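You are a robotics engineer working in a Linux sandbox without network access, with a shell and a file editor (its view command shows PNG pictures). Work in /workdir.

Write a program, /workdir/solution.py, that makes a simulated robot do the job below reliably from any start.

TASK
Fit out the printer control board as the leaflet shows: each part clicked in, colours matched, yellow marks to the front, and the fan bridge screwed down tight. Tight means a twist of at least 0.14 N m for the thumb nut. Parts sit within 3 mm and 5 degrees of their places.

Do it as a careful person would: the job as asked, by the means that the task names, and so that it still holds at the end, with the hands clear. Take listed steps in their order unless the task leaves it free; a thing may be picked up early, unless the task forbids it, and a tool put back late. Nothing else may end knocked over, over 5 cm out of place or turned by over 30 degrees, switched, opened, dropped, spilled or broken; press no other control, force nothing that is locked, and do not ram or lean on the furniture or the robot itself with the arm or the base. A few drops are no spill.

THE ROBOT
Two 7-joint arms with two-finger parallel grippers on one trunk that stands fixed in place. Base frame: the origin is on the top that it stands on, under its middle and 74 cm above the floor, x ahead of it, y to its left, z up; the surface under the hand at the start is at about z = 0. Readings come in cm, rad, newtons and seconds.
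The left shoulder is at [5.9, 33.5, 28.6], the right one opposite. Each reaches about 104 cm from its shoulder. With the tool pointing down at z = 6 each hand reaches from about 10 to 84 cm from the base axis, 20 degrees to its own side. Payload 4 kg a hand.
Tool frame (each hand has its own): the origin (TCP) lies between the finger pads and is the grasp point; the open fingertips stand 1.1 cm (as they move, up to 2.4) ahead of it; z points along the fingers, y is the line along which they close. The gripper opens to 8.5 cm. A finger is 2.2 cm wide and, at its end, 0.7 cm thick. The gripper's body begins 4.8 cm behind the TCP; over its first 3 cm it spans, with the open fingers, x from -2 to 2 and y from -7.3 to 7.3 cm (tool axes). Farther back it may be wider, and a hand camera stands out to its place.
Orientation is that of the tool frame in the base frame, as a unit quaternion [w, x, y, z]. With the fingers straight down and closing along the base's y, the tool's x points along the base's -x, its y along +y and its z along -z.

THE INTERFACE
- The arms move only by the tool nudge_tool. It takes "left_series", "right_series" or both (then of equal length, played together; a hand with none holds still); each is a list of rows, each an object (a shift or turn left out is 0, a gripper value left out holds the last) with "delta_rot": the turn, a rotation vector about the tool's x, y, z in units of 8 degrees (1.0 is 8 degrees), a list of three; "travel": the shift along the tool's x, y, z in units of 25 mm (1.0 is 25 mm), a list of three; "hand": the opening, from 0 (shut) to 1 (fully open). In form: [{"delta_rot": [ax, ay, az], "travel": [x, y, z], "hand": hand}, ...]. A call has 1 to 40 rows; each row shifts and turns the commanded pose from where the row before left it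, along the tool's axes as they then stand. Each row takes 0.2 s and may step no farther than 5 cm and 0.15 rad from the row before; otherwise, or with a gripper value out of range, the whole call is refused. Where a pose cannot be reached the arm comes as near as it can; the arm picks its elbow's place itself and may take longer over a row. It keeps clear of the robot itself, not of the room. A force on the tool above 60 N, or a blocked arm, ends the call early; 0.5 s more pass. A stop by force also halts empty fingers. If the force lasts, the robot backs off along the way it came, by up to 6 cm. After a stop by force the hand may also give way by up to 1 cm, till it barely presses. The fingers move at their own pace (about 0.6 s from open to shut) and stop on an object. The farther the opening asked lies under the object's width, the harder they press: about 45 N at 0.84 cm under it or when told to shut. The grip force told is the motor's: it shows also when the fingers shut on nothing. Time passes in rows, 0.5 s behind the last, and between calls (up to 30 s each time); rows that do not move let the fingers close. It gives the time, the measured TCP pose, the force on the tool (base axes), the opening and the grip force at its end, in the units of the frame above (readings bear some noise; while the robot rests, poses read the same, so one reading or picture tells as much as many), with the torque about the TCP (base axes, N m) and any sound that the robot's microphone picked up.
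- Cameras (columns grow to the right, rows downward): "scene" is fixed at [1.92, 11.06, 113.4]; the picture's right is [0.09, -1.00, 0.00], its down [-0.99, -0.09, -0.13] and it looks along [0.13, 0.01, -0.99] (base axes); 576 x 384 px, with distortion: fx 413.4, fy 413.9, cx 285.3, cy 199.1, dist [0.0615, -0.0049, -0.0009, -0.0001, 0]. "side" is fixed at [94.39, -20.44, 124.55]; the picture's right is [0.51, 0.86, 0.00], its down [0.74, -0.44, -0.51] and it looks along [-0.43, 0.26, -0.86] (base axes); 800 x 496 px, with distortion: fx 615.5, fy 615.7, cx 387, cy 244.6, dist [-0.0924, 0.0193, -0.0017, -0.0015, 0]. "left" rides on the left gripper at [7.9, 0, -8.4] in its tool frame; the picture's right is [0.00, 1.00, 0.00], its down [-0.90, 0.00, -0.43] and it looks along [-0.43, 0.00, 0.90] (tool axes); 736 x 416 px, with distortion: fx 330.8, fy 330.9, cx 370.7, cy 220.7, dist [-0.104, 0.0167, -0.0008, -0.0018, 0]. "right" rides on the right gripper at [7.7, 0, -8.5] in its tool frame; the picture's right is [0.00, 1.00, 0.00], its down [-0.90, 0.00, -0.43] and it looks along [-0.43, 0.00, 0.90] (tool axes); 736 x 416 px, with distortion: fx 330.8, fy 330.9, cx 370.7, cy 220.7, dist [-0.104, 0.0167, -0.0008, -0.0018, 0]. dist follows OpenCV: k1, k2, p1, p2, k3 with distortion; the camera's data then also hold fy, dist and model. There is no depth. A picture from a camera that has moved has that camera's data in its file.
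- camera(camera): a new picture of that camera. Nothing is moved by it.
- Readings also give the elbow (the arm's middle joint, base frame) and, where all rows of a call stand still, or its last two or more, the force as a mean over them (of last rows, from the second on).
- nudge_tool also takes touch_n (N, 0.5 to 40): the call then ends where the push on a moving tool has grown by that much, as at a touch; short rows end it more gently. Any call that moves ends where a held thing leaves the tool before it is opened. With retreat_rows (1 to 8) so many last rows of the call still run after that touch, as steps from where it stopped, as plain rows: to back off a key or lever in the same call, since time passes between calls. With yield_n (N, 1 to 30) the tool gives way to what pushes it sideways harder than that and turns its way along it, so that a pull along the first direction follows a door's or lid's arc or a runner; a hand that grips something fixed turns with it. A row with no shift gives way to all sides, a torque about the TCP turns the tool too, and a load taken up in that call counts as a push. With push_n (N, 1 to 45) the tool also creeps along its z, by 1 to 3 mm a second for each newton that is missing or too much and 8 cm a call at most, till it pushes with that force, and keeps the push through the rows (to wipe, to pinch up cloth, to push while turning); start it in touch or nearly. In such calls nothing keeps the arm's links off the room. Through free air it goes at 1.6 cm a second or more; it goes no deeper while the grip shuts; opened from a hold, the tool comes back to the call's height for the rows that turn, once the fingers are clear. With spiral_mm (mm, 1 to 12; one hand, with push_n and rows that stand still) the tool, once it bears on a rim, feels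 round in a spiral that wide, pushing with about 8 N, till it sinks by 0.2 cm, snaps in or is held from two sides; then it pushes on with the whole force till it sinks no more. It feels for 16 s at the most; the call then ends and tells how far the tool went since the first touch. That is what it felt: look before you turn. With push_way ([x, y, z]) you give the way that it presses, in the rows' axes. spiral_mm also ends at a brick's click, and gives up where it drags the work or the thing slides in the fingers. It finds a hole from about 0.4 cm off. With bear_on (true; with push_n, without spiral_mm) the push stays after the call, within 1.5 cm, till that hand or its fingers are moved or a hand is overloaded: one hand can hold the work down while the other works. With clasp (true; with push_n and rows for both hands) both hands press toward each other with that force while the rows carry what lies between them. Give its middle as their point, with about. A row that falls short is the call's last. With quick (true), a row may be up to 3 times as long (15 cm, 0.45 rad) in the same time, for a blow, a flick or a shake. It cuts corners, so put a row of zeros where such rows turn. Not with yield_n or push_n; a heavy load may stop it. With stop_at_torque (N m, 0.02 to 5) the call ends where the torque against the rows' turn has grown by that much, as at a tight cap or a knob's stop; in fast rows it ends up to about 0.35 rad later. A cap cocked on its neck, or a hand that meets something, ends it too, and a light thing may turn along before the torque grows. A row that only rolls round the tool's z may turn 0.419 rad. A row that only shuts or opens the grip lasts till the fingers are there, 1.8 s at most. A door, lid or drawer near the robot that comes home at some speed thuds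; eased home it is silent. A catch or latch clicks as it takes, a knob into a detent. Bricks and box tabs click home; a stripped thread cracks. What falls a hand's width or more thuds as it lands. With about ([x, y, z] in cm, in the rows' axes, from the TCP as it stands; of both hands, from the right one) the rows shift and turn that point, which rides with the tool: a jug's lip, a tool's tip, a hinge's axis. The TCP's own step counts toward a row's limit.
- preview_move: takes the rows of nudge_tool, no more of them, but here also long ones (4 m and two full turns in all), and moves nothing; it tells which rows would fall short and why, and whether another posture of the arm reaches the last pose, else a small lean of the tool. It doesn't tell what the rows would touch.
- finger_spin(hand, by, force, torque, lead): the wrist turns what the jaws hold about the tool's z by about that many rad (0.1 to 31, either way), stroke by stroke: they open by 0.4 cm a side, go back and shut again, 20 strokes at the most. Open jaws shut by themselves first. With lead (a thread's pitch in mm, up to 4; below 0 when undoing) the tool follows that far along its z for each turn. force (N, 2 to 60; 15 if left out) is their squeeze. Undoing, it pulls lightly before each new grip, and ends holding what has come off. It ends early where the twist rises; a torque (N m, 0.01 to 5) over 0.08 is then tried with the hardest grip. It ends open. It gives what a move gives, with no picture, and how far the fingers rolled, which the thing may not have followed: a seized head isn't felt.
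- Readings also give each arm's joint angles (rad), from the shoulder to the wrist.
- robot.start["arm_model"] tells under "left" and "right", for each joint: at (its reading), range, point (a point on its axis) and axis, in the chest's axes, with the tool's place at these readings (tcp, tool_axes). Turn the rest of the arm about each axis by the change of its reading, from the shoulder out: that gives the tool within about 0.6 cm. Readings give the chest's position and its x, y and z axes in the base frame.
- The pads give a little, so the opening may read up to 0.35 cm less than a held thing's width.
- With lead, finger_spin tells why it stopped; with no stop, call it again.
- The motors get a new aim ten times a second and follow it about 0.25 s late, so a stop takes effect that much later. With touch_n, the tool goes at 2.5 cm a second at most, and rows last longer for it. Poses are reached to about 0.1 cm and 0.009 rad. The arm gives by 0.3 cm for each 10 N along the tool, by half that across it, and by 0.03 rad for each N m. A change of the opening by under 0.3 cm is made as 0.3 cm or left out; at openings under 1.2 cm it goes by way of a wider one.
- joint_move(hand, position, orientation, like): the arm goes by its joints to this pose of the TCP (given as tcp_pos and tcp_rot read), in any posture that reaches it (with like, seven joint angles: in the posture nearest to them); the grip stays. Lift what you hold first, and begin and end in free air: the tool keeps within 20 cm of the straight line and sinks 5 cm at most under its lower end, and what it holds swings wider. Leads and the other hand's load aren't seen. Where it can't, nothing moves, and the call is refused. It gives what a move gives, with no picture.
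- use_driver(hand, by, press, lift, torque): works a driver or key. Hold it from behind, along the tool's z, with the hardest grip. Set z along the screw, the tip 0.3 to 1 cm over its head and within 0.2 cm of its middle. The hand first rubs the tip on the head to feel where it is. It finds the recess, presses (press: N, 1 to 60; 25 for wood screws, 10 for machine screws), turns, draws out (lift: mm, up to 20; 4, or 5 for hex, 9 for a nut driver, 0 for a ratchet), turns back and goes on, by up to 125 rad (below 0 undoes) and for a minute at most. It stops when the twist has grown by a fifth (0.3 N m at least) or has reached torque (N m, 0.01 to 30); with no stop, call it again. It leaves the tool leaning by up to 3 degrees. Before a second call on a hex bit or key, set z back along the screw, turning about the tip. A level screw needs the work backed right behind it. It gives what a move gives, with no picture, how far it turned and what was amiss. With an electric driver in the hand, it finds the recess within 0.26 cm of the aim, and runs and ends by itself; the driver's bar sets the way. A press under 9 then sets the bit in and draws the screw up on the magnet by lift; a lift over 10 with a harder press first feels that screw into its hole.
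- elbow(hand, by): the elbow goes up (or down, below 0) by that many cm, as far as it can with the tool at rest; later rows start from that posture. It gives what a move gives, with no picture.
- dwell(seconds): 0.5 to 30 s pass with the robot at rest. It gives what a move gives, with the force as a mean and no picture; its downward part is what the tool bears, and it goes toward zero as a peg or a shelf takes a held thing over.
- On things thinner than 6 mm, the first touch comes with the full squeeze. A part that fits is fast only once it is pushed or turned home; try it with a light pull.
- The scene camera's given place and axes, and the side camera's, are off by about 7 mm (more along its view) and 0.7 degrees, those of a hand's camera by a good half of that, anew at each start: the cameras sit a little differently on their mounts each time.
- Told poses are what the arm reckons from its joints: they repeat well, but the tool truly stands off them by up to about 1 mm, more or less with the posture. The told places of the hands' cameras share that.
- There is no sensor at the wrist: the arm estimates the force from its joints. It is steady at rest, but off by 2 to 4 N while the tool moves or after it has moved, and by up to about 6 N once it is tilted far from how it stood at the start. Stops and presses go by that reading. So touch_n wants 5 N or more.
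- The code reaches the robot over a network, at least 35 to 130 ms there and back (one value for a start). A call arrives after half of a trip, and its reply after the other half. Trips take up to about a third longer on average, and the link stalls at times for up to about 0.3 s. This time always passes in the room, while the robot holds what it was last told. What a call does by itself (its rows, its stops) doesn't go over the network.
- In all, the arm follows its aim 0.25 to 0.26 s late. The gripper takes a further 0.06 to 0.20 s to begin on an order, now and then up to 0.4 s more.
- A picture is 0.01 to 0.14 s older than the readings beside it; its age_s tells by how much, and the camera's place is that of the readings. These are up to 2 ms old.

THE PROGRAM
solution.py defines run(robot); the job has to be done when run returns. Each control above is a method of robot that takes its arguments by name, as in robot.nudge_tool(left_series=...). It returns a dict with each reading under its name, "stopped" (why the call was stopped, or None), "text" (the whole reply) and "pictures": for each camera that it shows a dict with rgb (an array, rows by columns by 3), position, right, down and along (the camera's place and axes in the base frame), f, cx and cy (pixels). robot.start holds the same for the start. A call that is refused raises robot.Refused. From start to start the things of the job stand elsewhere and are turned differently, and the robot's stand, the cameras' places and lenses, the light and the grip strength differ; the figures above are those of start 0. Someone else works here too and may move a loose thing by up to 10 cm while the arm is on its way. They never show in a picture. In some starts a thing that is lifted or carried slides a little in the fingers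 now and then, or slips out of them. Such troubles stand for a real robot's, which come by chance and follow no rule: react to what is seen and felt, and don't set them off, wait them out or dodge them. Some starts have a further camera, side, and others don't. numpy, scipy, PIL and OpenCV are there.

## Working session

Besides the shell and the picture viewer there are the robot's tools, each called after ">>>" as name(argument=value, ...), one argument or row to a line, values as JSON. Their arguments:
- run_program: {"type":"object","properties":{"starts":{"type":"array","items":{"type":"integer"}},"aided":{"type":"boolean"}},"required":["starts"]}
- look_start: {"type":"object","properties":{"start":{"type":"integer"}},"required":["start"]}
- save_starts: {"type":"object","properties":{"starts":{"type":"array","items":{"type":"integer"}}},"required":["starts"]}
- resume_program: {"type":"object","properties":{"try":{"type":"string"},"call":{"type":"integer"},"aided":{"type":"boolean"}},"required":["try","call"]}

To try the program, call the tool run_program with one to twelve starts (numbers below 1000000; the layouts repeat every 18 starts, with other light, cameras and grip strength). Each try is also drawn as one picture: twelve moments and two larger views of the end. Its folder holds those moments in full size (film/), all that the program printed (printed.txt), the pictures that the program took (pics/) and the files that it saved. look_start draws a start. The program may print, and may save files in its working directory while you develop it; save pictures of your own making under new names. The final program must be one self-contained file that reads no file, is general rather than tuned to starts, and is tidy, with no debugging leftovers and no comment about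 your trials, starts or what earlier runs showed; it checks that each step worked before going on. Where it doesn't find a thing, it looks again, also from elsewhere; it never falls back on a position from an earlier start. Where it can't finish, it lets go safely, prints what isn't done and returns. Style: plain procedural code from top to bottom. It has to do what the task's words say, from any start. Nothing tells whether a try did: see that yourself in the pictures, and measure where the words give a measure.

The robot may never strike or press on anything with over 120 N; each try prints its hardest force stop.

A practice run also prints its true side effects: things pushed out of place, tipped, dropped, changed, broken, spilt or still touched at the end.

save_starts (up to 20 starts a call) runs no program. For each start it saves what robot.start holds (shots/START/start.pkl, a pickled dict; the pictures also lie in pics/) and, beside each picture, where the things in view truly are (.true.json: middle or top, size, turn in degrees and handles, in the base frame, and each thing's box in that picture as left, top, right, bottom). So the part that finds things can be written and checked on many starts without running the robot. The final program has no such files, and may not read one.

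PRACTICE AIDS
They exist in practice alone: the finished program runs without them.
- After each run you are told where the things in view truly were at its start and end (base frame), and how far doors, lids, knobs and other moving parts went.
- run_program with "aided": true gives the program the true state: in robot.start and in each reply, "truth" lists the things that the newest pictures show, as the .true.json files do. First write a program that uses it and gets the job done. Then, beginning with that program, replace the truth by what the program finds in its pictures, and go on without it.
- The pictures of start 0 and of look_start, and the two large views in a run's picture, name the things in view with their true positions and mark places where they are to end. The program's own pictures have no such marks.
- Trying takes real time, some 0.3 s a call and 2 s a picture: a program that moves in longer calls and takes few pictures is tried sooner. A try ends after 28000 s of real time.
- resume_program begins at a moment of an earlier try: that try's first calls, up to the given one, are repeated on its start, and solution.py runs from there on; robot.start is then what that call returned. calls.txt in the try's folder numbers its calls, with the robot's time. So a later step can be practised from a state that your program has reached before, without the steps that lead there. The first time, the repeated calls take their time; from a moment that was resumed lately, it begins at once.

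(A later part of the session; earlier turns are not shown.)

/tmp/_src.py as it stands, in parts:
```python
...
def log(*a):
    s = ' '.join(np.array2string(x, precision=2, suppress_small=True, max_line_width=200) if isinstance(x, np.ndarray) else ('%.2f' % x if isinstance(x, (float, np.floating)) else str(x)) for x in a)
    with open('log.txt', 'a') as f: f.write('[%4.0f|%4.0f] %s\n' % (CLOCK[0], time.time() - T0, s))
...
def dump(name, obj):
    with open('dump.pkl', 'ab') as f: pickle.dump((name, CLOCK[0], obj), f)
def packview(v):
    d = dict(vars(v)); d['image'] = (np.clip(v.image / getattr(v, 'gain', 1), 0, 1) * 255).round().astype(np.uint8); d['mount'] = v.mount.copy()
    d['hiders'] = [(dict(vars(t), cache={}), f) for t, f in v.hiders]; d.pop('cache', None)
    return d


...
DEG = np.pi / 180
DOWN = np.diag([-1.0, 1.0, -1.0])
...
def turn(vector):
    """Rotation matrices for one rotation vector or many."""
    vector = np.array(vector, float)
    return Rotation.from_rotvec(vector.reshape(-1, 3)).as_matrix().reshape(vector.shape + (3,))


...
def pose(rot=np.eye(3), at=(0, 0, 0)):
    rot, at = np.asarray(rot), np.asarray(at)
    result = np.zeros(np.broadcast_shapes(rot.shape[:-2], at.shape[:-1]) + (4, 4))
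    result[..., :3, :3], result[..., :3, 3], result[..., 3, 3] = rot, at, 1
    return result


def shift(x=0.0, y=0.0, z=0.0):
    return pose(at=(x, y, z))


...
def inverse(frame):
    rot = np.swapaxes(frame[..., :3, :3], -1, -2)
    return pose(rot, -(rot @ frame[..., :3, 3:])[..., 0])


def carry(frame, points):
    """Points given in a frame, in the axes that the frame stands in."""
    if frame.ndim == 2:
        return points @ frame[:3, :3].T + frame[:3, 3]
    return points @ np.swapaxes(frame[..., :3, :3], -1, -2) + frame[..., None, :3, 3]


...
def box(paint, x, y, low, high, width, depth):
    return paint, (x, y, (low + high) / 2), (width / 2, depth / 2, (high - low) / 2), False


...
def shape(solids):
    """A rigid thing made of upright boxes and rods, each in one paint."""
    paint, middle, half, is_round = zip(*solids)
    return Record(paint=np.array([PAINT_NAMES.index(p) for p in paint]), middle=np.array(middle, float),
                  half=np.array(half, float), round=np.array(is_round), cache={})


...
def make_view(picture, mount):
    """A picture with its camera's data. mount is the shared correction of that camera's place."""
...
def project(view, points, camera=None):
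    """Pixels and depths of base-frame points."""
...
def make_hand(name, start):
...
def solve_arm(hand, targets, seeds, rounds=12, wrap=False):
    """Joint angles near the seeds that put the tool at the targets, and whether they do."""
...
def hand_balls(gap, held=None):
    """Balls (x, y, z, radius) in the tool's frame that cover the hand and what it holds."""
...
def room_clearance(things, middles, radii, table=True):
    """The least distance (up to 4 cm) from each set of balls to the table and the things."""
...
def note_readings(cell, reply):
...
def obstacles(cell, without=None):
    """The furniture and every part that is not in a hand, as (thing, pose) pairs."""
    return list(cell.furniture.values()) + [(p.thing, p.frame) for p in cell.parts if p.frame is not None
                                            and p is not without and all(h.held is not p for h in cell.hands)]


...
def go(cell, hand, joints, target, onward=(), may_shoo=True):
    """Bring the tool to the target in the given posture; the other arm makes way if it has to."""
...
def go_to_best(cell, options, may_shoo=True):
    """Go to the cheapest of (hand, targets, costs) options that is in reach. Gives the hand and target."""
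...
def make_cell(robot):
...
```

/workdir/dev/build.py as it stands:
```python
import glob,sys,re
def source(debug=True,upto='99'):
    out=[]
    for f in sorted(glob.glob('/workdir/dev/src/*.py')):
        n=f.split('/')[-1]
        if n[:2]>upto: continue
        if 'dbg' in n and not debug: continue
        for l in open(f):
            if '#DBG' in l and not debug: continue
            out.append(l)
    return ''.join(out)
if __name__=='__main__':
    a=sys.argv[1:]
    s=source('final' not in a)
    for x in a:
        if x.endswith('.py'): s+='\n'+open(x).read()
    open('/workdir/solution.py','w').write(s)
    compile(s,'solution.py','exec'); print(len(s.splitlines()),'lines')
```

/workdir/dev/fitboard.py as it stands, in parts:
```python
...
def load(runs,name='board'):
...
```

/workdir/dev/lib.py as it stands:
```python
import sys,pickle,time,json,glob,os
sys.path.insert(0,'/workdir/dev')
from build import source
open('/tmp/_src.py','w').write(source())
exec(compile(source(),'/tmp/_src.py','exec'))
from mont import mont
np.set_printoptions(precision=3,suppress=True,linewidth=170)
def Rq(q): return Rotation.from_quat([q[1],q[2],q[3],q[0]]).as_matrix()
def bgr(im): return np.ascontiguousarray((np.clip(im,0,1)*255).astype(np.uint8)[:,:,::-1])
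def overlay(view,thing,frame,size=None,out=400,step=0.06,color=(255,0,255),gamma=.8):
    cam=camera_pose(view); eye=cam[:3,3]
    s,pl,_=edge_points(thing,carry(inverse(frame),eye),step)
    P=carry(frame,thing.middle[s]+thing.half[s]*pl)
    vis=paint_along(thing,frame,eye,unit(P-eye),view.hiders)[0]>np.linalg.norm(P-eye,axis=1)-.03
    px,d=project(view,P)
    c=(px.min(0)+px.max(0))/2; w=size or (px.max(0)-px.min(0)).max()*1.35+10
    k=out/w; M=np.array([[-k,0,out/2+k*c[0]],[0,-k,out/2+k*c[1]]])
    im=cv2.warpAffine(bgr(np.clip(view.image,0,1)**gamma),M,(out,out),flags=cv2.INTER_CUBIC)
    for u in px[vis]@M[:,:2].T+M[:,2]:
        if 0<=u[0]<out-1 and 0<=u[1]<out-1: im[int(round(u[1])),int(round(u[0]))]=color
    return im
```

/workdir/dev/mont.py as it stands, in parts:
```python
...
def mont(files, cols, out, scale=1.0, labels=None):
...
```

```bash
cd /workdir/dev; cat src/40_arm.py src/41_moves.py src/42_cell.py; cat t_motion.py
```

```text
# ---------------------------------------------------------------- the arms

FULL_GAP = 8.5
ARM_BALLS = [(1, 1, 3, 0.0, 7.0)] + [(1, 1, 3, t, 6.3) for t in (0.12, 0.24, 0.36, 0.48)] + \
    [(2, 1, 3, t, 6.0) for t in (0.6, 0.73, 0.86)] + [(3, 3, 5, 0.0, 7.2)] + \
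    [(3, 3, 5, t, 5.6) for t in (0.17, 0.33)] + [(4, 3, 5, t, 4.9) for t in (0.47, 0.6, 0.73, 0.86)] + \
    [(5, 5, 6, 0.0, 5.9), (5, 5, 6, 0.25, 5.2), (5, 5, 6, 0.5, 4.4), (6, 5, 6, 0.75, 4.4)]
UPPER_ARM, WRIST = 7, 15
HAND_BALLS = np.array([(0, 0, -14.8, 4.4), (0, 0, -12, 4.4), (0, 1.9, -8.3, 2.9), (0, -1.9, -8.3, 2.9),
                       (0, 0, -6.2, 2.3), (8.1, 0, -9.6, 2.6), (5.4, 0, -11, 1.5), (-4.1, 0, -9, 2.1),
                       (-4.1, 0, -10.9, 2.1)] + [(5.5, y, -14.8, 2.6) for y in (-3, -1, 1, 3)])


def make_hand(name, start):
    model = start["arm_model"][name]
    chest = pose(np.array(start["chest axes"], float).T, np.array(start["chest position"], float))
    points = carry(chest, np.array(model["point"], float))
    link, first, last, share, radius = (np.array(column) for column in zip(*ARM_BALLS))
    tool_axes = Rotation.from_matrix(np.array(model["tool_axes"], float).T).as_matrix()
    return Record(name=name, axes=unit(np.array(model["axis"], float)) @ chest[:3, :3].T, points=points,
                  at=np.array(model["at"], float), limits=np.array(model["range"], float).T,
                  home=chest @ pose(tool_axes, np.array(model["tcp"], float)), side=np.sign(points[0, 1]),
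                  ball_link=link, ball_radius=radius,
                  ball_home=points[first] + share[:, None] * (points[last] - points[first]),
                  mount=np.zeros(6), offset=np.zeros(3), held=None, order=FULL_GAP)


def link_frames(hand, joints):
    rots = turn(hand.axes * (joints - hand.at)[..., None])
    steps = pose(rots, hand.points - (rots @ hand.points[..., None])[..., 0])
    return np.stack(list(itertools.accumulate(np.swapaxes(steps, 0, 1), np.matmul)), 1)


def tool_at(hand, joints):
    return link_frames(hand, np.atleast_2d(joints))[:, 6] @ hand.home


def strain(hand, joints):
    """How near each joint is to an end of its range: 0 when far, -1 or 1 at the lower or upper end."""
    zone = np.array([0.8, 0.5, 0.8, 0.4, 0.8, 0.4, 0.6])
    return np.clip(1 - (hand.limits[1] - joints) / zone, 0, 2) - np.clip(1 - (joints - hand.limits[0]) / zone, 0, 2)


def solve_arm(hand, targets, seeds, rounds=12, wrap=False):
    """Joint angles near the seeds that put the tool at the targets, and whether they do."""
    joints = np.array(seeds, float)
    for step in range(rounds + 1):
        frames = link_frames(hand, joints)
        tool = frames[:, 6] @ hand.home
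        error = np.c_[(targets[:, :3, 3] - tool[:, :3, 3]) / 30,
                      turn_vector(targets[:, :3, :3] @ np.swapaxes(tool[:, :3, :3], 1, 2))]
        size = np.linalg.norm(error, axis=1, keepdims=True)
        if step == rounds:
            return joints, (size[:, 0] < 0.004) & (np.abs(strain(hand, joints)).max(1) < 0.85)
        axes = (frames[..., :3, :3] @ hand.axes[..., None])[..., 0]
        points = (frames[..., :3, :3] @ hand.points[..., None])[..., 0] + frames[..., :3, 3]
        slope = np.concatenate([np.cross(axes, tool[:, None, :3, 3] - points) / 30, axes], 2)
        ease = -0.2 * strain(hand, joints) * (step < rounds - 3)
        want = error * np.minimum(1, 0.8 / (size + 1e-9)) - (ease[:, None] @ slope)[:, 0]
        square = np.swapaxes(slope, 1, 2) @ slope + (1e-4 + 0.03 * np.minimum(size, 1))[..., None] * np.eye(6)
        joints = joints + ease + (slope @ np.linalg.solve(square, want[..., None]))[..., 0]
        if wrap:
            joints[:, ::2] = (joints[:, ::2] + np.pi) % (2 * np.pi) - np.pi
        joints[:, 1::2] = np.clip(joints[:, 1::2], *hand.limits[:, 1::2])


def postures(hand, targets, kinds=4):
    """Several postures for each target: the target's index and the joint angles of each."""
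    if not hasattr(hand, "seeds"):
        random = np.random.default_rng(0)
        seeds = random.uniform([-2.6, -0.5, -1.6, 0.3, -2.2, -1.9, 0], [2.6, 1.5, 1.6, 2.5, 2.2, 1.9, 0], (30000, 7))
        frames = link_frames(hand, seeds)
        hand.seeds = seeds[carry(frames[:, 2], hand.points[3:4])[:, 0, 2] > 45]
        hand.seed_tools = tool_at(hand, hand.seeds)
    keys = [np.c_[t[:, :3, 3] - 31 * t[:, :3, 2], 25 * t[:, :3, 2]] for t in (targets, hand.seed_tools)]
    apart = (keys[1] ** 2).sum(1) - 2 * keys[0] @ keys[1].T + 25 * (hand.seeds[:, [2, 4]] ** 2).sum(1)
    nearest = np.argpartition(apart, kinds - 1, axis=1)[:, :kinds - 1]
    seeds = np.concatenate([np.tile(hand.joints, (len(targets), 1, 1)), hand.seeds[nearest]], 1).reshape(-1, 7)
    index = np.repeat(np.arange(len(targets)), kinds)
    rest = np.swapaxes(tool_at(hand, seeds)[:, :3, :3], 1, 2) @ targets[index, :3, :3]
    roll = np.arctan2(rest[:, 1, 0] - rest[:, 0, 1], rest[:, 0, 0] + rest[:, 1, 1])
    seeds[:, 6] += roll * np.sign(hand.axes[6] @ hand.home[:3, 2])
    joints, reached = solve_arm(hand, targets[index], seeds, 16, wrap=True)
    return index[reached], joints[reached]


def hand_balls(gap, held=None):
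    """Balls (x, y, z, radius) in the tool's frame that cover the hand and what it holds."""
    tip, face = finger_tip(gap), gap / 2
    finger = [(x, face + 0.35, tip - 0.35 - 0.6 * k, 0.35) for x in (-0.75, -0.25, 0.25, 0.75) for k in range(6)]
    finger += [(x, face + y, tip, 0) for x in (-1.1, -0.37, 0.37, 1.1) for y in (0, 0.7)]
    finger += [(x, face + 0.95, tip - 1.0 - 0.7 * k, 0.4) for x in (-0.38, 0.38) for k in range(4)]
    finger += [(x, face + y, tip - z, r) for x in (-0.7, 0.7)
               for y, z, r in ((0.9, 4.5, 1.1), (2.3, 4.9, 1.1), (0.3, 6.5, 1.4))]
    finger += [(0, (face + 2.6) * (1 - t) + 5.6 * t, (tip - 5) * (1 - t) - 6.8 * t, 1.9) for t in (0.35, 0.7, 1)]
    balls = [HAND_BALLS, finger, np.array(finger) * [1, -1, 1, 1]]
    if held is not None:
        thing, in_hand = held
        balls.append(np.c_[carry(in_hand, hull_points(thing)), np.full(len(hull_points(thing)), 0.05)])
    return np.concatenate(balls)


def hull_points(thing):
    """A few points spread over the thing's edges."""
    if "hull" not in thing.cache:
        solid, place, _ = edge_points(thing, 50 * X, 0.25)
        points = thing.middle[solid] + thing.half[solid] * place
        chosen = list(np.unique((points @ sphere_points(40).T).argmax(0)))
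        apart = np.linalg.norm(points[:, None] - points[chosen], axis=2).min(1)
        while apart.max() > 0.5 and len(chosen) < 70:
            chosen.append(apart.argmax())
            apart = np.minimum(apart, np.linalg.norm(points - points[chosen[-1]], axis=1))
        thing.cache["hull"] = points[chosen]
    return thing.cache["hull"]


def load_of(hand):
    return None if hand.held is None else (hand.held.thing, hand.held.in_hand)


def arm_balls(hand, joints, balls):
    """Middles (postures x balls x 3) and radii of the balls that cover the arm, then the hand."""
    frames = link_frames(hand, np.atleast_2d(joints))
    links = frames[:, hand.ball_link]
    middles = (links[..., :3, :3] @ hand.ball_home[..., None])[..., 0] + links[..., :3, 3]
    return (np.concatenate([middles, carry(frames[:, 6] @ hand.home, balls[:, :3])], 1),
            np.r_[hand.ball_radius, balls[:, 3]])


def room_clearance(things, middles, radii, table=True):
    """The least distance (up to 4 cm) from each set of balls to the table and the things."""
    flat, flat_radii = middles.reshape(-1, 3), np.tile(radii, len(middles))
    least = np.minimum(flat[:, 2] - flat_radii, 4) if table else np.full(len(flat), 4.0)
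    for thing, frame in things:
        low, high = (thing.middle - thing.half).min(0), (thing.middle + thing.half).max(0)
        local = (flat - frame[:3, 3]) @ frame[:3, :3]
        near = np.flatnonzero((np.abs(local - (low + high) / 2) - (high - low) / 2).max(1) - flat_radii < least)
        if len(near):
            least[near] = np.minimum(least[near], distance_to(thing, local[near]) - flat_radii[near])
    return least.reshape(len(middles), -1).min(1)


def ball_clearance(middles, radii, others, other_radii):
    """The least distance between two sets of balls, set by set."""
    a, b = middles.astype(np.float32), others.astype(np.float32)
    square = (a * a).sum(2)[:, :, None] + (b * b).sum(2)[:, None] - 2 * a @ np.swapaxes(b, 1, 2)
    return (np.sqrt(np.maximum(square, 0)) - (radii[:, None] + other_radii).astype(np.float32)).min((1, 2))


def arm_clearance(hand, joints, balls, things, other_arm=None):
    middles, radii = arm_balls(hand, joints, balls)
    own_foot = hand.points[0] + np.outer([-12, -8, -4, 0, 4, 8], Z)
    least = np.minimum.reduce([
        room_clearance(things, middles[:, 2:], radii[2:]),
        ball_clearance(middles[:, WRIST:], radii[WRIST:], middles[:, :UPPER_ARM], radii[:UPPER_ARM]),
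        ball_clearance(middles[:, WRIST:], radii[WRIST:], own_foot[None], np.full(6, 4.9))])
    if other_arm is not None:
        least = np.minimum(least, ball_clearance(middles, radii, *other_arm))
    return least


# ---------------------------------------------------------------- moving

def note_readings(cell, reply):
    for hand in cell.hands:
        if hand.name + "_tcp_pos" in reply:
            w, x, y, z = reply[hand.name + "_tcp_rot"]
            hand.read = pose(Rotation.from_quat([x, y, z, w]).as_matrix(), np.array(reply[hand.name + "_tcp_pos"]))
            hand.tool = pose(at=hand.offset) @ hand.read
            hand.joints = np.array(reply[hand.name + "_joint angles"], float)
            hand.gap = reply[hand.name + "_finger_gap"]
            hand.force = np.array(reply[hand.name + "_contact_force"], float)
    log_reply(cell, reply)  #DBG
    return reply


def rows_through(start, poses, step=4.8, sweep=0.145):
    """Rows that lead the tool from a pose through others, in steps no longer than given."""
    rows = []
    for end in poses:
        change = inverse(start) @ end
        vector = turn_vector(change[:3, :3])
        count = int(np.ceil(max(np.linalg.norm(change[:3, 3]) / step, np.linalg.norm(vector) / sweep, 1e-6)))
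        for k in range(count):
            rows.append({"travel": (change[:3, 3] @ turn(vector * k / count) / count / 2.5).tolist(),
                         "delta_rot": (vector / count / (8 * DEG)).tolist()})
        start = end
    return rows


def play(cell, hand, rows, **options):
    """Send rows to one arm, 40 at a time, till they are done or a call is stopped."""
    for first in range(0, len(rows), 40):
        reply = note_readings(cell, cell.robot.nudge_tool(**{hand.name + "_series": rows[first:first + 40]}, **options))
        if reply["stopped"]:
            break
    return reply


def slide(cell, hand, *poses, step=2.5, **options):
    """Move the tool along straight lines through the poses."""
    return play(cell, hand, rows_through(hand.tool, poses, step), **options)


def set_gap(cell, hand, gap):
    hand.order = gap
    return play(cell, hand, [{"hand": float(np.clip(gap / FULL_GAP, 0, 1))}])


def other_of(cell, hand):
    return cell.hands[hand is cell.hands[0]]


def arm_now(hand):
    return arm_balls(hand, hand.joints, hand_balls(hand.gap, load_of(hand)))


def obstacles(cell, without=None):
    """The furniture and every part that is not in a hand, as (thing, pose) pairs."""
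    return list(cell.furniture.values()) + [(p.thing, p.frame) for p in cell.parts if p.frame is not None
                                            and p is not without and all(h.held is not p for h in cell.hands)]


def fill_path(waypoints, step=0.05):
    pieces = [np.linspace(a, b, int(np.abs(b - a).max() / step) + 2)[1:] for a, b in zip(waypoints, waypoints[1:])]
    return np.concatenate([[waypoints[0]]] + pieces)


def path_is_clear(hand, path, balls, things, other_arm):
    """Whether a path keeps its distance, which may shrink only close to its ends."""
    if (arm_clearance(hand, path[::5], balls, things, other_arm) < -1.5).any():
        return False
    clear = arm_clearance(hand, path, balls, things, other_arm)
    moved = np.r_[0, np.cumsum(np.abs(np.diff(path, axis=0)).max(1))] * 4
    return (clear >= np.minimum(2.0, np.minimum(clear[0] + moved, clear[-1] + moved[-1] - moved) - 0.3)).all()


def plan_path(hand, goal, balls, things, other_arm):
    """Waypoints in joint space from the present posture to the goal, or None."""
    ends = np.array([hand.joints, goal])
    tools = tool_at(hand, ends)
    stages = [[[], []]]
    for back, up in ((0, 6), (5, 5), (4, 14), (6, 26)):
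        raised = pose(at=up * Z) @ tools @ shift(z=-back)
        joints, reached = solve_arm(hand, raised, ends)
        stages.append([[joints[k]] if reached[k] else stages[-1][k] for k in (0, 1)])
    routes = [a[0] + b[1] for a, b in itertools.product(stages, stages)]
    random = np.random.default_rng(1)
    for _ in range(40):
        stage = stages[random.integers(len(stages))]
        middle = ends.mean(0) * [1, 0.5, 1, 0.8, 1, 1, 1] + random.normal(0, 0.45, 7)
        routes.append(stage[0] + [np.clip(middle, hand.limits[0] + 0.2, hand.limits[1] - 0.2)] + stage[1])
    routes = {np.array(route).tobytes(): np.array([ends[0]] + route + [goal]) for route in routes}
    for route in sorted(routes.values(), key=lambda r: np.linalg.norm(np.diff(r, axis=0), axis=1).sum()):
        if path_is_clear(hand, fill_path(route), balls, things, other_arm):
            return route
    return None


def thin_out(tools):
    """The fewest of the poses that can follow each other as single rows."""
    kept = [0]
    for k in range(2, len(tools)):
        change = inverse(tools[kept[-1]]) @ tools[k]
        if np.linalg.norm(change[:3, 3]) > 4.8 or angle_between(change[:3, :3], np.eye(3)) > 0.145:
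            kept.append(k - 1)
    return tools[kept[1:] + [len(tools) - 1]]


def rows_fall_short(cell, hand, poses):
    poses = np.asarray(poses)[np.unique(np.linspace(0, len(poses) - 1, 40).round().astype(int))]
    reply = cell.robot.preview_move(**{hand.name + "_series": rows_through(hand.tool, poses, 400, 3)})
    if "short" in reply["text"]: log("preview", reply["text"][:260])  #DBG
    return "short" in reply["text"]


def follow(cell, hand, route, target, onward=()):
    """Drive along a route in joint space to the target: by rows where they get there, else by joints."""
    tools = thin_out(tool_at(hand, fill_path(route, 0.01)))
    tools[-1] = target
    if not rows_fall_short(cell, hand, list(tools) + list(onward)):
        reply = slide(cell, hand, *tools, step=4.9)
    else:
        for joints in fill_path(route, 1.2)[1:]:
            tool = tool_at(hand, joints)[0]
            x, y, z, w = Rotation.from_matrix(tool[:3, :3]).as_quat()
            try:
                reply = note_readings(cell, cell.robot.joint_move(
                    hand=hand.name, position=tool[:3, 3].tolist(), orientation=[w, x, y, z], like=joints.tolist()))
            except cell.robot.Refused as refusal:
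                log("joint_move refused", refusal)  #DBG
                return False
            if reply["stopped"]:
                break
    return not reply["stopped"] and is_near(hand.tool, target, 0.6, 0.05)


def is_near(a, b, distance, angle):
    return np.linalg.norm(a[:3, 3] - b[:3, 3]) < distance and angle_between(a[:3, :3], b[:3, :3]) < angle


def effort(hand, joints):
    """Roughly the seconds that it takes to get into postures, plus a charge for strained joints."""
    away = np.abs(joints - hand.joints) * [2.2, 2.2, 2.0, 1.8, 1.6, 1.4, 1.3]
    return np.linalg.norm(away, axis=-1) + 3 * (strain(hand, joints) ** 2).sum(-1)


def make_way(cell, hand, sweep):
    """Move an idle arm till it is clear of the balls that the other arm will sweep through."""
    balls, things = hand_balls(hand.gap, load_of(hand)), obstacles(cell)
    here = hand.tool[:3, 3]
    places = [here + [x, hand.side * y, z] for x in (-10, 0, 10) for y in (0, 12, 25) for z in (6, 16)]
    places += [(x, hand.side * y, 30) for x, y in ((40, 25), (40, 45), (30, 65), (10, 75), (-15, 70))]
    rolls = [turn(a * Z) @ DOWN for a in np.arange(4) * np.pi / 2] + [hand.tool[:3, :3]]
    targets = np.array([pose(rot, np.array(place, float)) for place in places for rot in rolls])
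    index, joints = postures(hand, targets, 2)
    for k in np.argsort(effort(hand, joints)):
        if arm_clearance(hand, joints[k], balls, things, sweep)[0] > 3.5:
            route = plan_path(hand, joints[k], balls, things, arm_now(other_of(cell, hand)))
            if route is not None and follow(cell, hand, route, targets[index[k]]):
                return True
    return False


def go(cell, hand, joints, target, onward=(), may_shoo=True):
    """Bring the tool to the target in the given posture; the other arm makes way if it has to."""
    other = other_of(cell, hand)
    balls, things = hand_balls(hand.gap, load_of(hand)), obstacles(cell)
    route = plan_path(hand, joints, balls, things, None if may_shoo else arm_now(other))
    if route is None:
        return False
    if may_shoo:
        beyond = solve_arm(hand, np.array(onward), np.tile(joints, (len(onward), 1)))[0] if len(onward) else []
        middles, radii = arm_balls(hand, fill_path(list(route) + list(beyond), 0.12), balls)
        sweep = middles[:, radii > 1].reshape(1, -1, 3), np.tile(radii[radii > 1] + 1.5, len(middles))
        if ball_clearance(*arm_now(other), *sweep)[0] < 1.5:
            make_way(cell, other, sweep)
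            route = plan_path(hand, joints, balls, things, arm_now(other))
    return route is not None and follow(cell, hand, route, target, onward)


def go_to_best(cell, options, may_shoo=True):
    """Go to the cheapest of (hand, targets, costs) options that is in reach. Gives the hand and target."""
    choices, things = [], obstacles(cell)
    for hand, targets, costs in options:
        index, joints = postures(hand, targets)
        if len(index):
            clear = arm_clearance(hand, joints, hand_balls(hand.gap, load_of(hand)), things) > 1.0
            totals = np.broadcast_to(costs, len(targets))[index] + effort(hand, joints)
            choices += [(totals[k], hand, joints[k], targets[index[k]]) for k in np.flatnonzero(clear)]
    for _, hand, joints, target in sorted(choices, key=lambda c: c[0])[:8]:
        if go(cell, hand, joints, target, may_shoo=may_shoo):
            return hand, target
    return None, None


def make_cell(robot):
    hands = [make_hand(name, robot.start) for name in ("left", "right")]
    trunk = [rod("grey", 0, 0, 0, 5, 10), box("black", -2, 0, 5, 11, 19, 6.4)]
    for hand in hands:
        trunk += [rod("white", *hand.points[0, :2], 0, 18, 9.4),
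                  box("white", hand.points[0, 0] - 4, hand.points[0, 1], 0, 10, 4, 6)]
    cell = Record(robot=robot, hands=hands, parts=[], views=[], furniture={
        "trunk": (shape(trunk), pose()),
        "mast": (shape([box("black", 0, 0, 0, 130, 6.5, 4)]), pose(turn(-12.3 * DEG * Y), (0, 0, 9)))})
    note_readings(cell, robot.start)
    return cell
def run(robot):
    cell=make_cell(robot); L,R=cell.hands
    cell.furniture['leaflet']=(shape([box('white',0,0,0,27,20,43)]),shift(58.5,15,0))
    cell.furniture['low']=(shape([box('white',0,0,0,7,60,130)]),shift(30,0,0))
    def rep(tag,h,T): log(tag,h.name,(inverse(T)@h.tool)[:3,3],turn_vector((inverse(T)@h.tool)[:3,:3])/DEG,h.joints)
    for h,p,rot in [(R,(30,-10,15),DOWN),(R,(30,10,15),turn(2*Z)@DOWN),(R,(20,-20,15),turn(-2*Z)@DOWN),(R,(12,20,14),turn(.3*X)@DOWN),(L,(30,-5,14),turn(-.7*X)@turn(1.57*Z)@DOWN),(L,(12,42,13),turn(.6*Y)@DOWN),(R,(30,-20,15),DOWN)]:
        T=pose(rot,np.array(p,float)); r=go_to_best(cell,[(h,T[None],0)]); rep('go %s'%(r[0] is not None),h,T)
    for d in (.02,.02,.02,.05,.05,-.05,.1,-.1,.2,-.2,0,0):
        T=R.tool; r=play(cell,R,[{'travel':[d/2.5,0,0]}]); rep('small %g'%d,R,T)
    for d in (.05,.05,-.05,.1,-.1):
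        T=R.tool; r=play(cell,R,[{'travel':[0,0,d/2.5]}]); rep('smallz %g'%d,R,T)
    for g in (3,2.5,2.2,1.0,.6,0,1,8.5):
        r=set_gap(cell,R,g); log('gap',g,R.gap,r['right_gripper_force'])
    # how near may the hands come
    set_gap(cell,L,1.9); set_gap(cell,R,3)
    for k,(rl,rr) in enumerate([(90,90),(-90,90),(-90,0)]):
        P=pose(turn(45*DEG*X),(32,0,18.))
        TL=P@pose(turn(-90*DEG*X)@turn(rl*DEG*Z)@DOWN)@shift(0,0,-2)
        TL=pose(at=-1.1*P[:3,2])@TL
        TR=P@pose(turn(rr*DEG*Z)@DOWN)@shift(0,0,-2.6)
        go_to_best(cell,[(L,TL[None],0)]); rep('L',L,TL)
        go_to_best(cell,[(R,(TR@shift(z=-5))[None],0)],False); rep('R',R,TR)
        log('clear',ball_clearance(*arm_now(L),*arm_balls(R,solve_arm(R,TR[None],R.joints[None])[0],hand_balls(3))))
        log(robot.preview_move(right_series=rows_through(R.tool,[TR],.5))['text'])
        r=slide(cell,R,TR,step=1); rep('R in',R,TR); log(R.force,L.force)
        robot.camera(camera='right'); robot.camera(camera='left')
        r=slide(cell,R,TR@shift(z=.6),step=.2,touch_n=5); rep('R touch',R,TR); log(R.force,L.force)
        slide(cell,R,TR@shift(z=-9))
```

View /workdir/start0/pics/000_side.png

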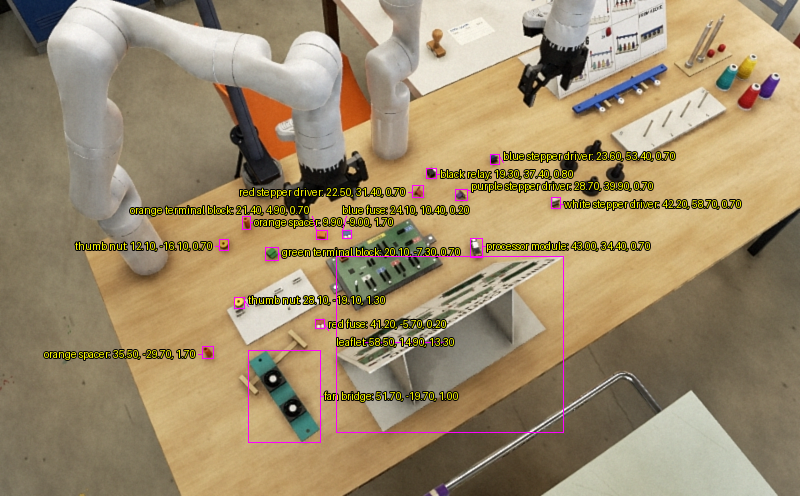

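```bash
cd /workdir; ls shots/0 shots/0/pics runs/003_start0 runs/006_start0; cat shots/0/pics/*side*.true.json | head -c 2500; cat dev/mont.py
```

```text
runs/003_start0:
calls.txt
film
film.png
log.pkl
pics
printed.txt
solution.py

runs/006_start0:
calls.txt
film
film.png
log.txt
pics
printed.txt
solution.py

shots/0:
pics
start.pkl

shots/0/pics:
000_left.json
000_left.png
000_left.true.json
000_right.json
000_right.png
000_right.true.json
000_scene.json
000_scene.png
000_scene.true.json
000_side.json
000_side.png
000_side.true.json
{"time_s": 0.0, "things": [{"name": "orange spacer", "centre": [9.9, -9.0, 1.7], "size": [1.3, 1.3, 3.4], "yaw": -46.0, "tilt": 0, "foot_top_z": [0.0, 3.4], "box": [242, 216, 250, 229]}, {"name": "orange spacer", "centre": [35.5, -29.7, 1.7], "size": [1.3, 1.3, 3.4], "yaw": -54.0, "tilt": 0, "foot_top_z": [0.0, 3.4], "box": [202, 346, 213, 358]}, {"name": "fan bridge", "centre": [51.7, -19.7, 1.0], "size": [20.6, 4.4, 1.4], "yaw": -174.0, "tilt": 2, "foot_top_z": [0.0, 2.0], "box": [248, 350, 320, 442]}, {"name": "purple stepper driver", "centre": [28.7, 39.9, 0.7], "size": [1.5, 2.0, 2.3], "yaw": -85.0, "tilt": 103, "foot_top_z": [-0.3, 1.7], "box": [455, 189, 467, 200]}, {"name": "red stepper driver", "centre": [22.5, 31.4, 0.7], "size": [1.5, 2.0, 2.3], "yaw": 31.0, "tilt": 103, "foot_top_z": [-0.3, 1.7], "box": [412, 185, 423, 197]}, {"name": "blue stepper driver", "centre": [23.6, 53.4, 0.7], "size": [1.5, 2.0, 2.3], "yaw": 174.0, "tilt": 103, "foot_top_z": [-0.3, 1.7], "box": [490, 154, 499, 164]}, {"name": "white stepper driver", "centre": [42.2, 58.7, 0.7], "size": [1.5, 2.0, 2.3], "yaw": 171.0, "tilt": 103, "foot_top_z": [-0.3, 1.7], "box": [551, 197, 560, 208]}, {"name": "processor module", "centre": [43.0, 34.4, 0.7], "size":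 [1.8, 4.5, 1.3], "yaw": 71.0, "tilt": 0, "foot_top_z": [0.0, 1.3], "box": [470, 238, 482, 257]}, {"name": "black relay", "centre": [19.3, 37.4, 0.8], "size": [1.6, 2.0, 2.2], "yaw": 89.0, "tilt": 90, "foot_top_z": [0.0, 1.6], "box": [426, 168, 436, 178]}, {"name": "red fuse", "centre": [41.2, -5.7, 0.2], "size": [1.9, 0.5, 2.0], "yaw": -112.0, "tilt": 87, "foot_top_z": [-0.1, 0.5], "box": [315, 319, 324, 328]}, {"name": "blue fuse", "centre": [24.1, 10.4, 0.2], "size": [1.9, 0.5, 2.0], "yaw": -107.0, "tilt": 87, "foot_top_z": [-0.1, 0.5], "box": [342, 230, 351, 238]}, {"name": "green terminal block", "centre": [20.1, -7.3, 0.7], "size": [2.0, 1.4, 2.2], "yaw": -75.0, "tilt": 90, "foot_top_z": [0.0, 1.4], "box": [265, 247, 278, 260]}, {"name": "orange terminal block", "centre": [21.4, 4.9, 0.7], "size": [1.5, 1.4, 2.2], "yaw": 142.0, "tilt": 90, "foot_top_z": [0.0, 1.4], "box": [316, 230, 327, 239]}, {"name": "thumb nut", "centre": [28.1, -19.1, 1.3], "size": [2.2, 2.2, 1.3], "yaw": -165.0, "tilt": 0, "foot_top_z": [0.6, 1.9], "box": [234, 297, 244, 308]}, {"name": "thumb nut", "centre": [12.1, -16.1, 0.7], "size": [2.2, 2.2, 1.3], "yaw": 65.0, "tilt": 0, "foot_top_z": [0.0, 1.3], "box": [219, 239, 228, 250]}, {"name": "leafimport cv2, numpy as np, sys
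def mont(files, cols, out, scale=1.0, labels=None):
    ims=[cv2.imread(f) if isinstance(f,str) else f for f in files]
    ims=[cv2.resize(i,None,fx=scale,fy=scale,interpolation=cv2.INTER_AREA if scale<1 else cv2.INTER_CUBIC) for i in ims]
    h=max(i.shape[0] for i in ims); w=max(i.shape[1] for i in ims)
    rows=(len(ims)+cols-1)//cols
    M=np.zeros((rows*h,cols*w,3),np.uint8)
    for k,i in enumerate(ims):
        M[k//cols*h:k//cols*h+i.shape[0],k%cols*w:k%cols*w+i.shape[1]]=i
        if labels: cv2.putText(M,str(labels[k]),(k%cols*w+3,k//cols*h+14),0,0.5,(255,0,255),1)
    cv2.imwrite(out,M)
```

```bash
cd /workdir/dev; cat > /tmp/a.py <<'E'
import sys; sys.path.insert(0,'/workdir/dev')
from lib import *
L=pickle.load(open('/workdir/runs/003_start0/log.pkl','rb'))
ims=[];lab=[]
for i,e in enumerate(L):
    v=make_view(e['pic'],np.zeros(6))
    px,d=project(v,np.array([e['target']],float))
    c=px[0]; w=330.8/d[0]*4.5
    if 'bridge' in e['name'] or 'holder' in e['name']: w*=3
    k=260/w; M=np.array([[-k,0,130+k*c[0]],[0,-k,130+k*c[1]]])
    ims.append(cv2.warpAffine(bgr(v.image),M,(260,260),flags=cv2.INTER_CUBIC)); lab.append('%d %s %.0f'%(i,e['name'][:12],d[0]))
mont(ims[:20],5,'/workdir/viz/a.png',1,lab[:20]); mont(ims[20:],5,'/workdir/viz/b.png',1,lab[20:])
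E
python3 /tmp/a.py
```

```text
(no output)
```

View /workdir/viz/a.png

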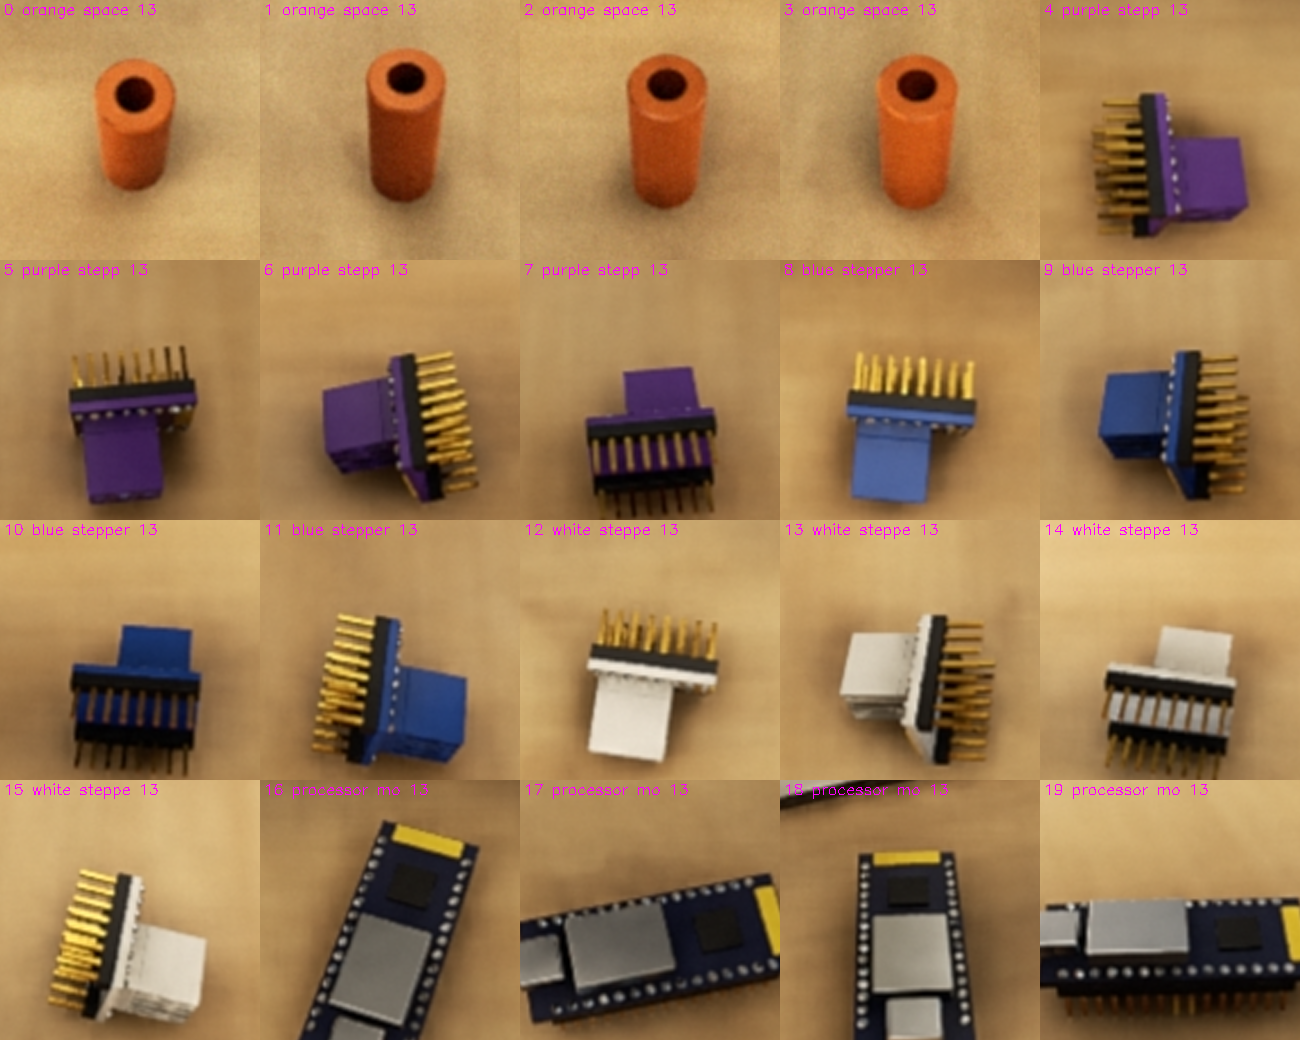

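View /workdir/viz/b.png

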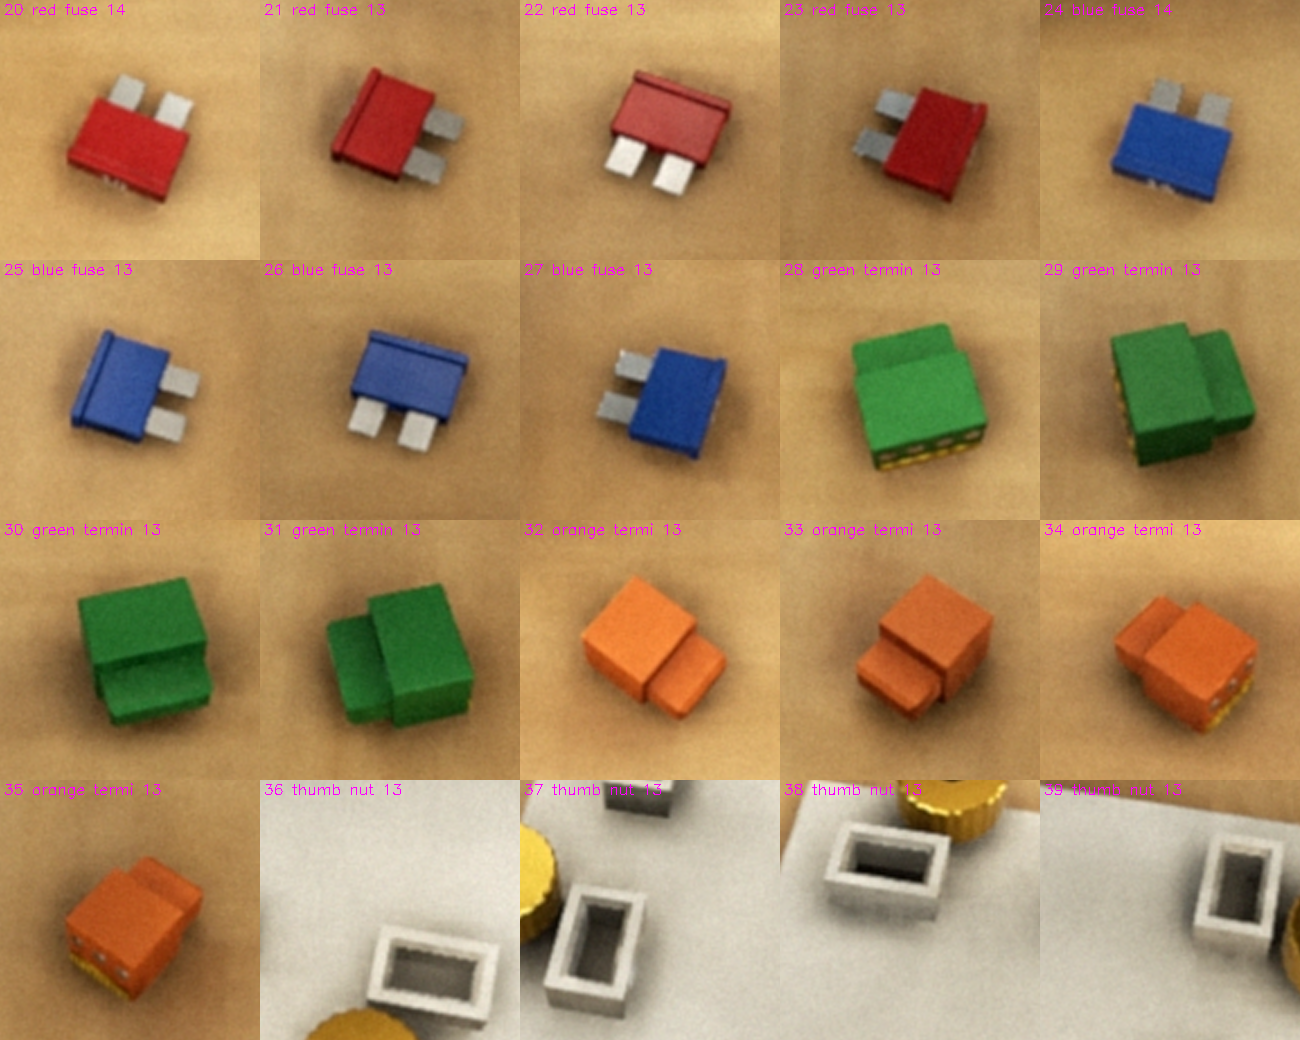

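```bash
cd /workdir/dev; cat > src/50_look.py <<'E'


# ---------------------------------------------------------------- looking

SURVEY = [(38, 16), (13, 16), (16, 52), (46, 50), (36, 36)]


def take_view(cell, hand):
    picture = note_readings(cell, cell.robot.camera(camera=hand.name))["pictures"][hand.name]
    view = make_view(picture, hand.mount)
    view.hand, view.read, view.gap = hand.name, hand.read, hand.gap
    dump("view", dict(packview(view), truth=getattr(cell, "truth", None), joints=[h.joints for h in cell.hands], gaps=[h.gap for h in cell.hands], reads=[h.read for h in cell.hands], tag=getattr(cell, "tag", None)))  #DBG
    return view


def aim_camera(hand, point, distance, rots):
    """Tool poses with the given orientations that put a point on the camera's axis."""
    return pose(rots, point - (rots @ (hand.camera[:3, 3] + distance * hand.camera[:3, 2])))


def leaning(rolls, leans):
    """Orientations of a tool that points down, turned about the vertical and leaning about its own y."""
    return np.array([turn(roll * Z) @ DOWN @ turn(lean * Y) for roll in rolls for lean in leans])
E
cat > t_collect.py <<'E'
def run(robot):
    cell=make_cell(robot); L,R=cell.hands
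    for h in cell.hands: h.camera=inverse(h.read)@make_view(robot.start['pictures'][h.name],h.mount).told
    truth={}
    def learn():
        for t in getattr(cell,'truth',[]): truth[(t['name'],round(t['centre'][0]),round(t['centre'][1]))]=t
    dump('start',{k:v for k,v in robot.start.items() if k!='pictures'})
    cell.furniture['all']=(shape([box('white',0,0,0,27,30,80)]),shift(62,10,0))
    cell.furniture['low']=(shape([box('white',0,0,0,7,70,200)]),shift(35,0,0))
    cell.tag='survey'
    for h in cell.hands:
        for x,y in SURVEY:
            T=aim_camera(h,np.array([x,h.side*y,0.]),41,leaning([0,np.pi] ,[25*DEG]))
            r=go_to_best(cell,[(h,T,0)]); log('survey',h.name,x,y,r[0] is not None,h.tool[:3,3],h.joints)
            take_view(cell,h); learn()
    T=list(truth.values()); dump('truth',T)
    lf=[t for t in T if t['name']=='leaflet']
    lf=min(lf,key=lambda t:abs(t['centre'][1]))
    del cell.furniture['all']
    Fl=pose(turn(lf['yaw']*DEG*Z),(*lf['centre'][:2],0))
    cell.furniture['leaflet']=(shape([box('white',0,0,0,27,42,19.3)]),Fl)
    cell.furniture['low']=(shape([box('white',0,0,0,6.4,70,200)]),shift(35,0,0))
    b=np.array(lf['centre'][:2]+[0.]); d=Fl[:3,1]*np.sign(Fl[:3,1]@b); b=b-23*d; b[2]=1.56
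    cell.tag='board'
    for h in cell.hands:
        for roll,lean,dist in ((0,0,21),(90,15,21),(-90,-5,21),(0,25,19)):
            T=aim_camera(h,b,dist,leaning([roll*DEG+np.arctan2(d[1],d[0])+e for e in (0,.3,-.3)],[lean*DEG]))
            r=go_to_best(cell,[(h,T,np.array([0,1,1.]))]); log('board',h.name,roll,r[0] is not None,h.tool[:3,3],h.joints)
            if r[0]: take_view(cell,h)
    todo=[t for t in T if any(k in t['name'] for k in ('spacer','driver','bridge','processor','relay','fuse','terminal','nut')) and t['centre'][1]<66]
    todo.sort(key=lambda t:t['centre'][1])
    for t in todo:
        c=np.array(t['centre'],float); cell.tag=(t['name'],t['centre'])
        opts=[]
        for h in cell.hands:
            T=aim_camera(h,c,22 if 'bridge' in t['name'] else 19,leaning(np.arange(8)*np.pi/4,[0,15*DEG,-15*DEG]))@shift(y=-6)
            T=T[[room_clearance(obstacles(cell),*[carry(np.array([a,a@shift(y=12)]),hand_balls(8.5)[:,:3]),hand_balls(8.5)[:,3]]).min()>1.5 for a in T]]
            if len(T): opts.append((h,T,0 if h.side*c[1]>0 else 2))
        h,T=go_to_best(cell,opts); log(t['name'],c,h and h.name)
        if h is None: continue
        take_view(cell,h)
        j,ok=solve_arm(h,(T@shift(y=12))[None],h.joints[None])
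        if ok[0] and go(cell,h,j[0],T@shift(y=12)): take_view(cell,h)
E
cat > /tmp/a.py <<'E'
import sys; sys.path.insert(0,'/workdir/dev')
from lib import *
S=pickle.load(open('/workdir/shots/0/start.pkl','rb'))
h=make_hand('left',S); c=Record(hands=[h]); note_readings(c,S)
h.camera=inverse(h.read)@make_view(S['pictures']['left'],h.mount).told
for l in (25,-25):
    T=aim_camera(h,np.array([30,0,0.]),41,leaning([0],[l*DEG]))[0]; print(l,(T@h.camera)[:3,2:].T,T[:3,3])
E
cd /tmp; python3 /tmp/a.py
```

```text
25 [[ 0.01  -0.    -1.   ]
 [29.606  0.011 40.998]] [33.132 -0.093 30.174]
-25 [[ 0.772 -0.    -0.635]
 [-1.66   0.011 26.051]] [ 8.899 -0.093 21.794]
```

```bash
cd /workdir/dev; python3 build.py t_collect.py
```

```text
803 lines
```

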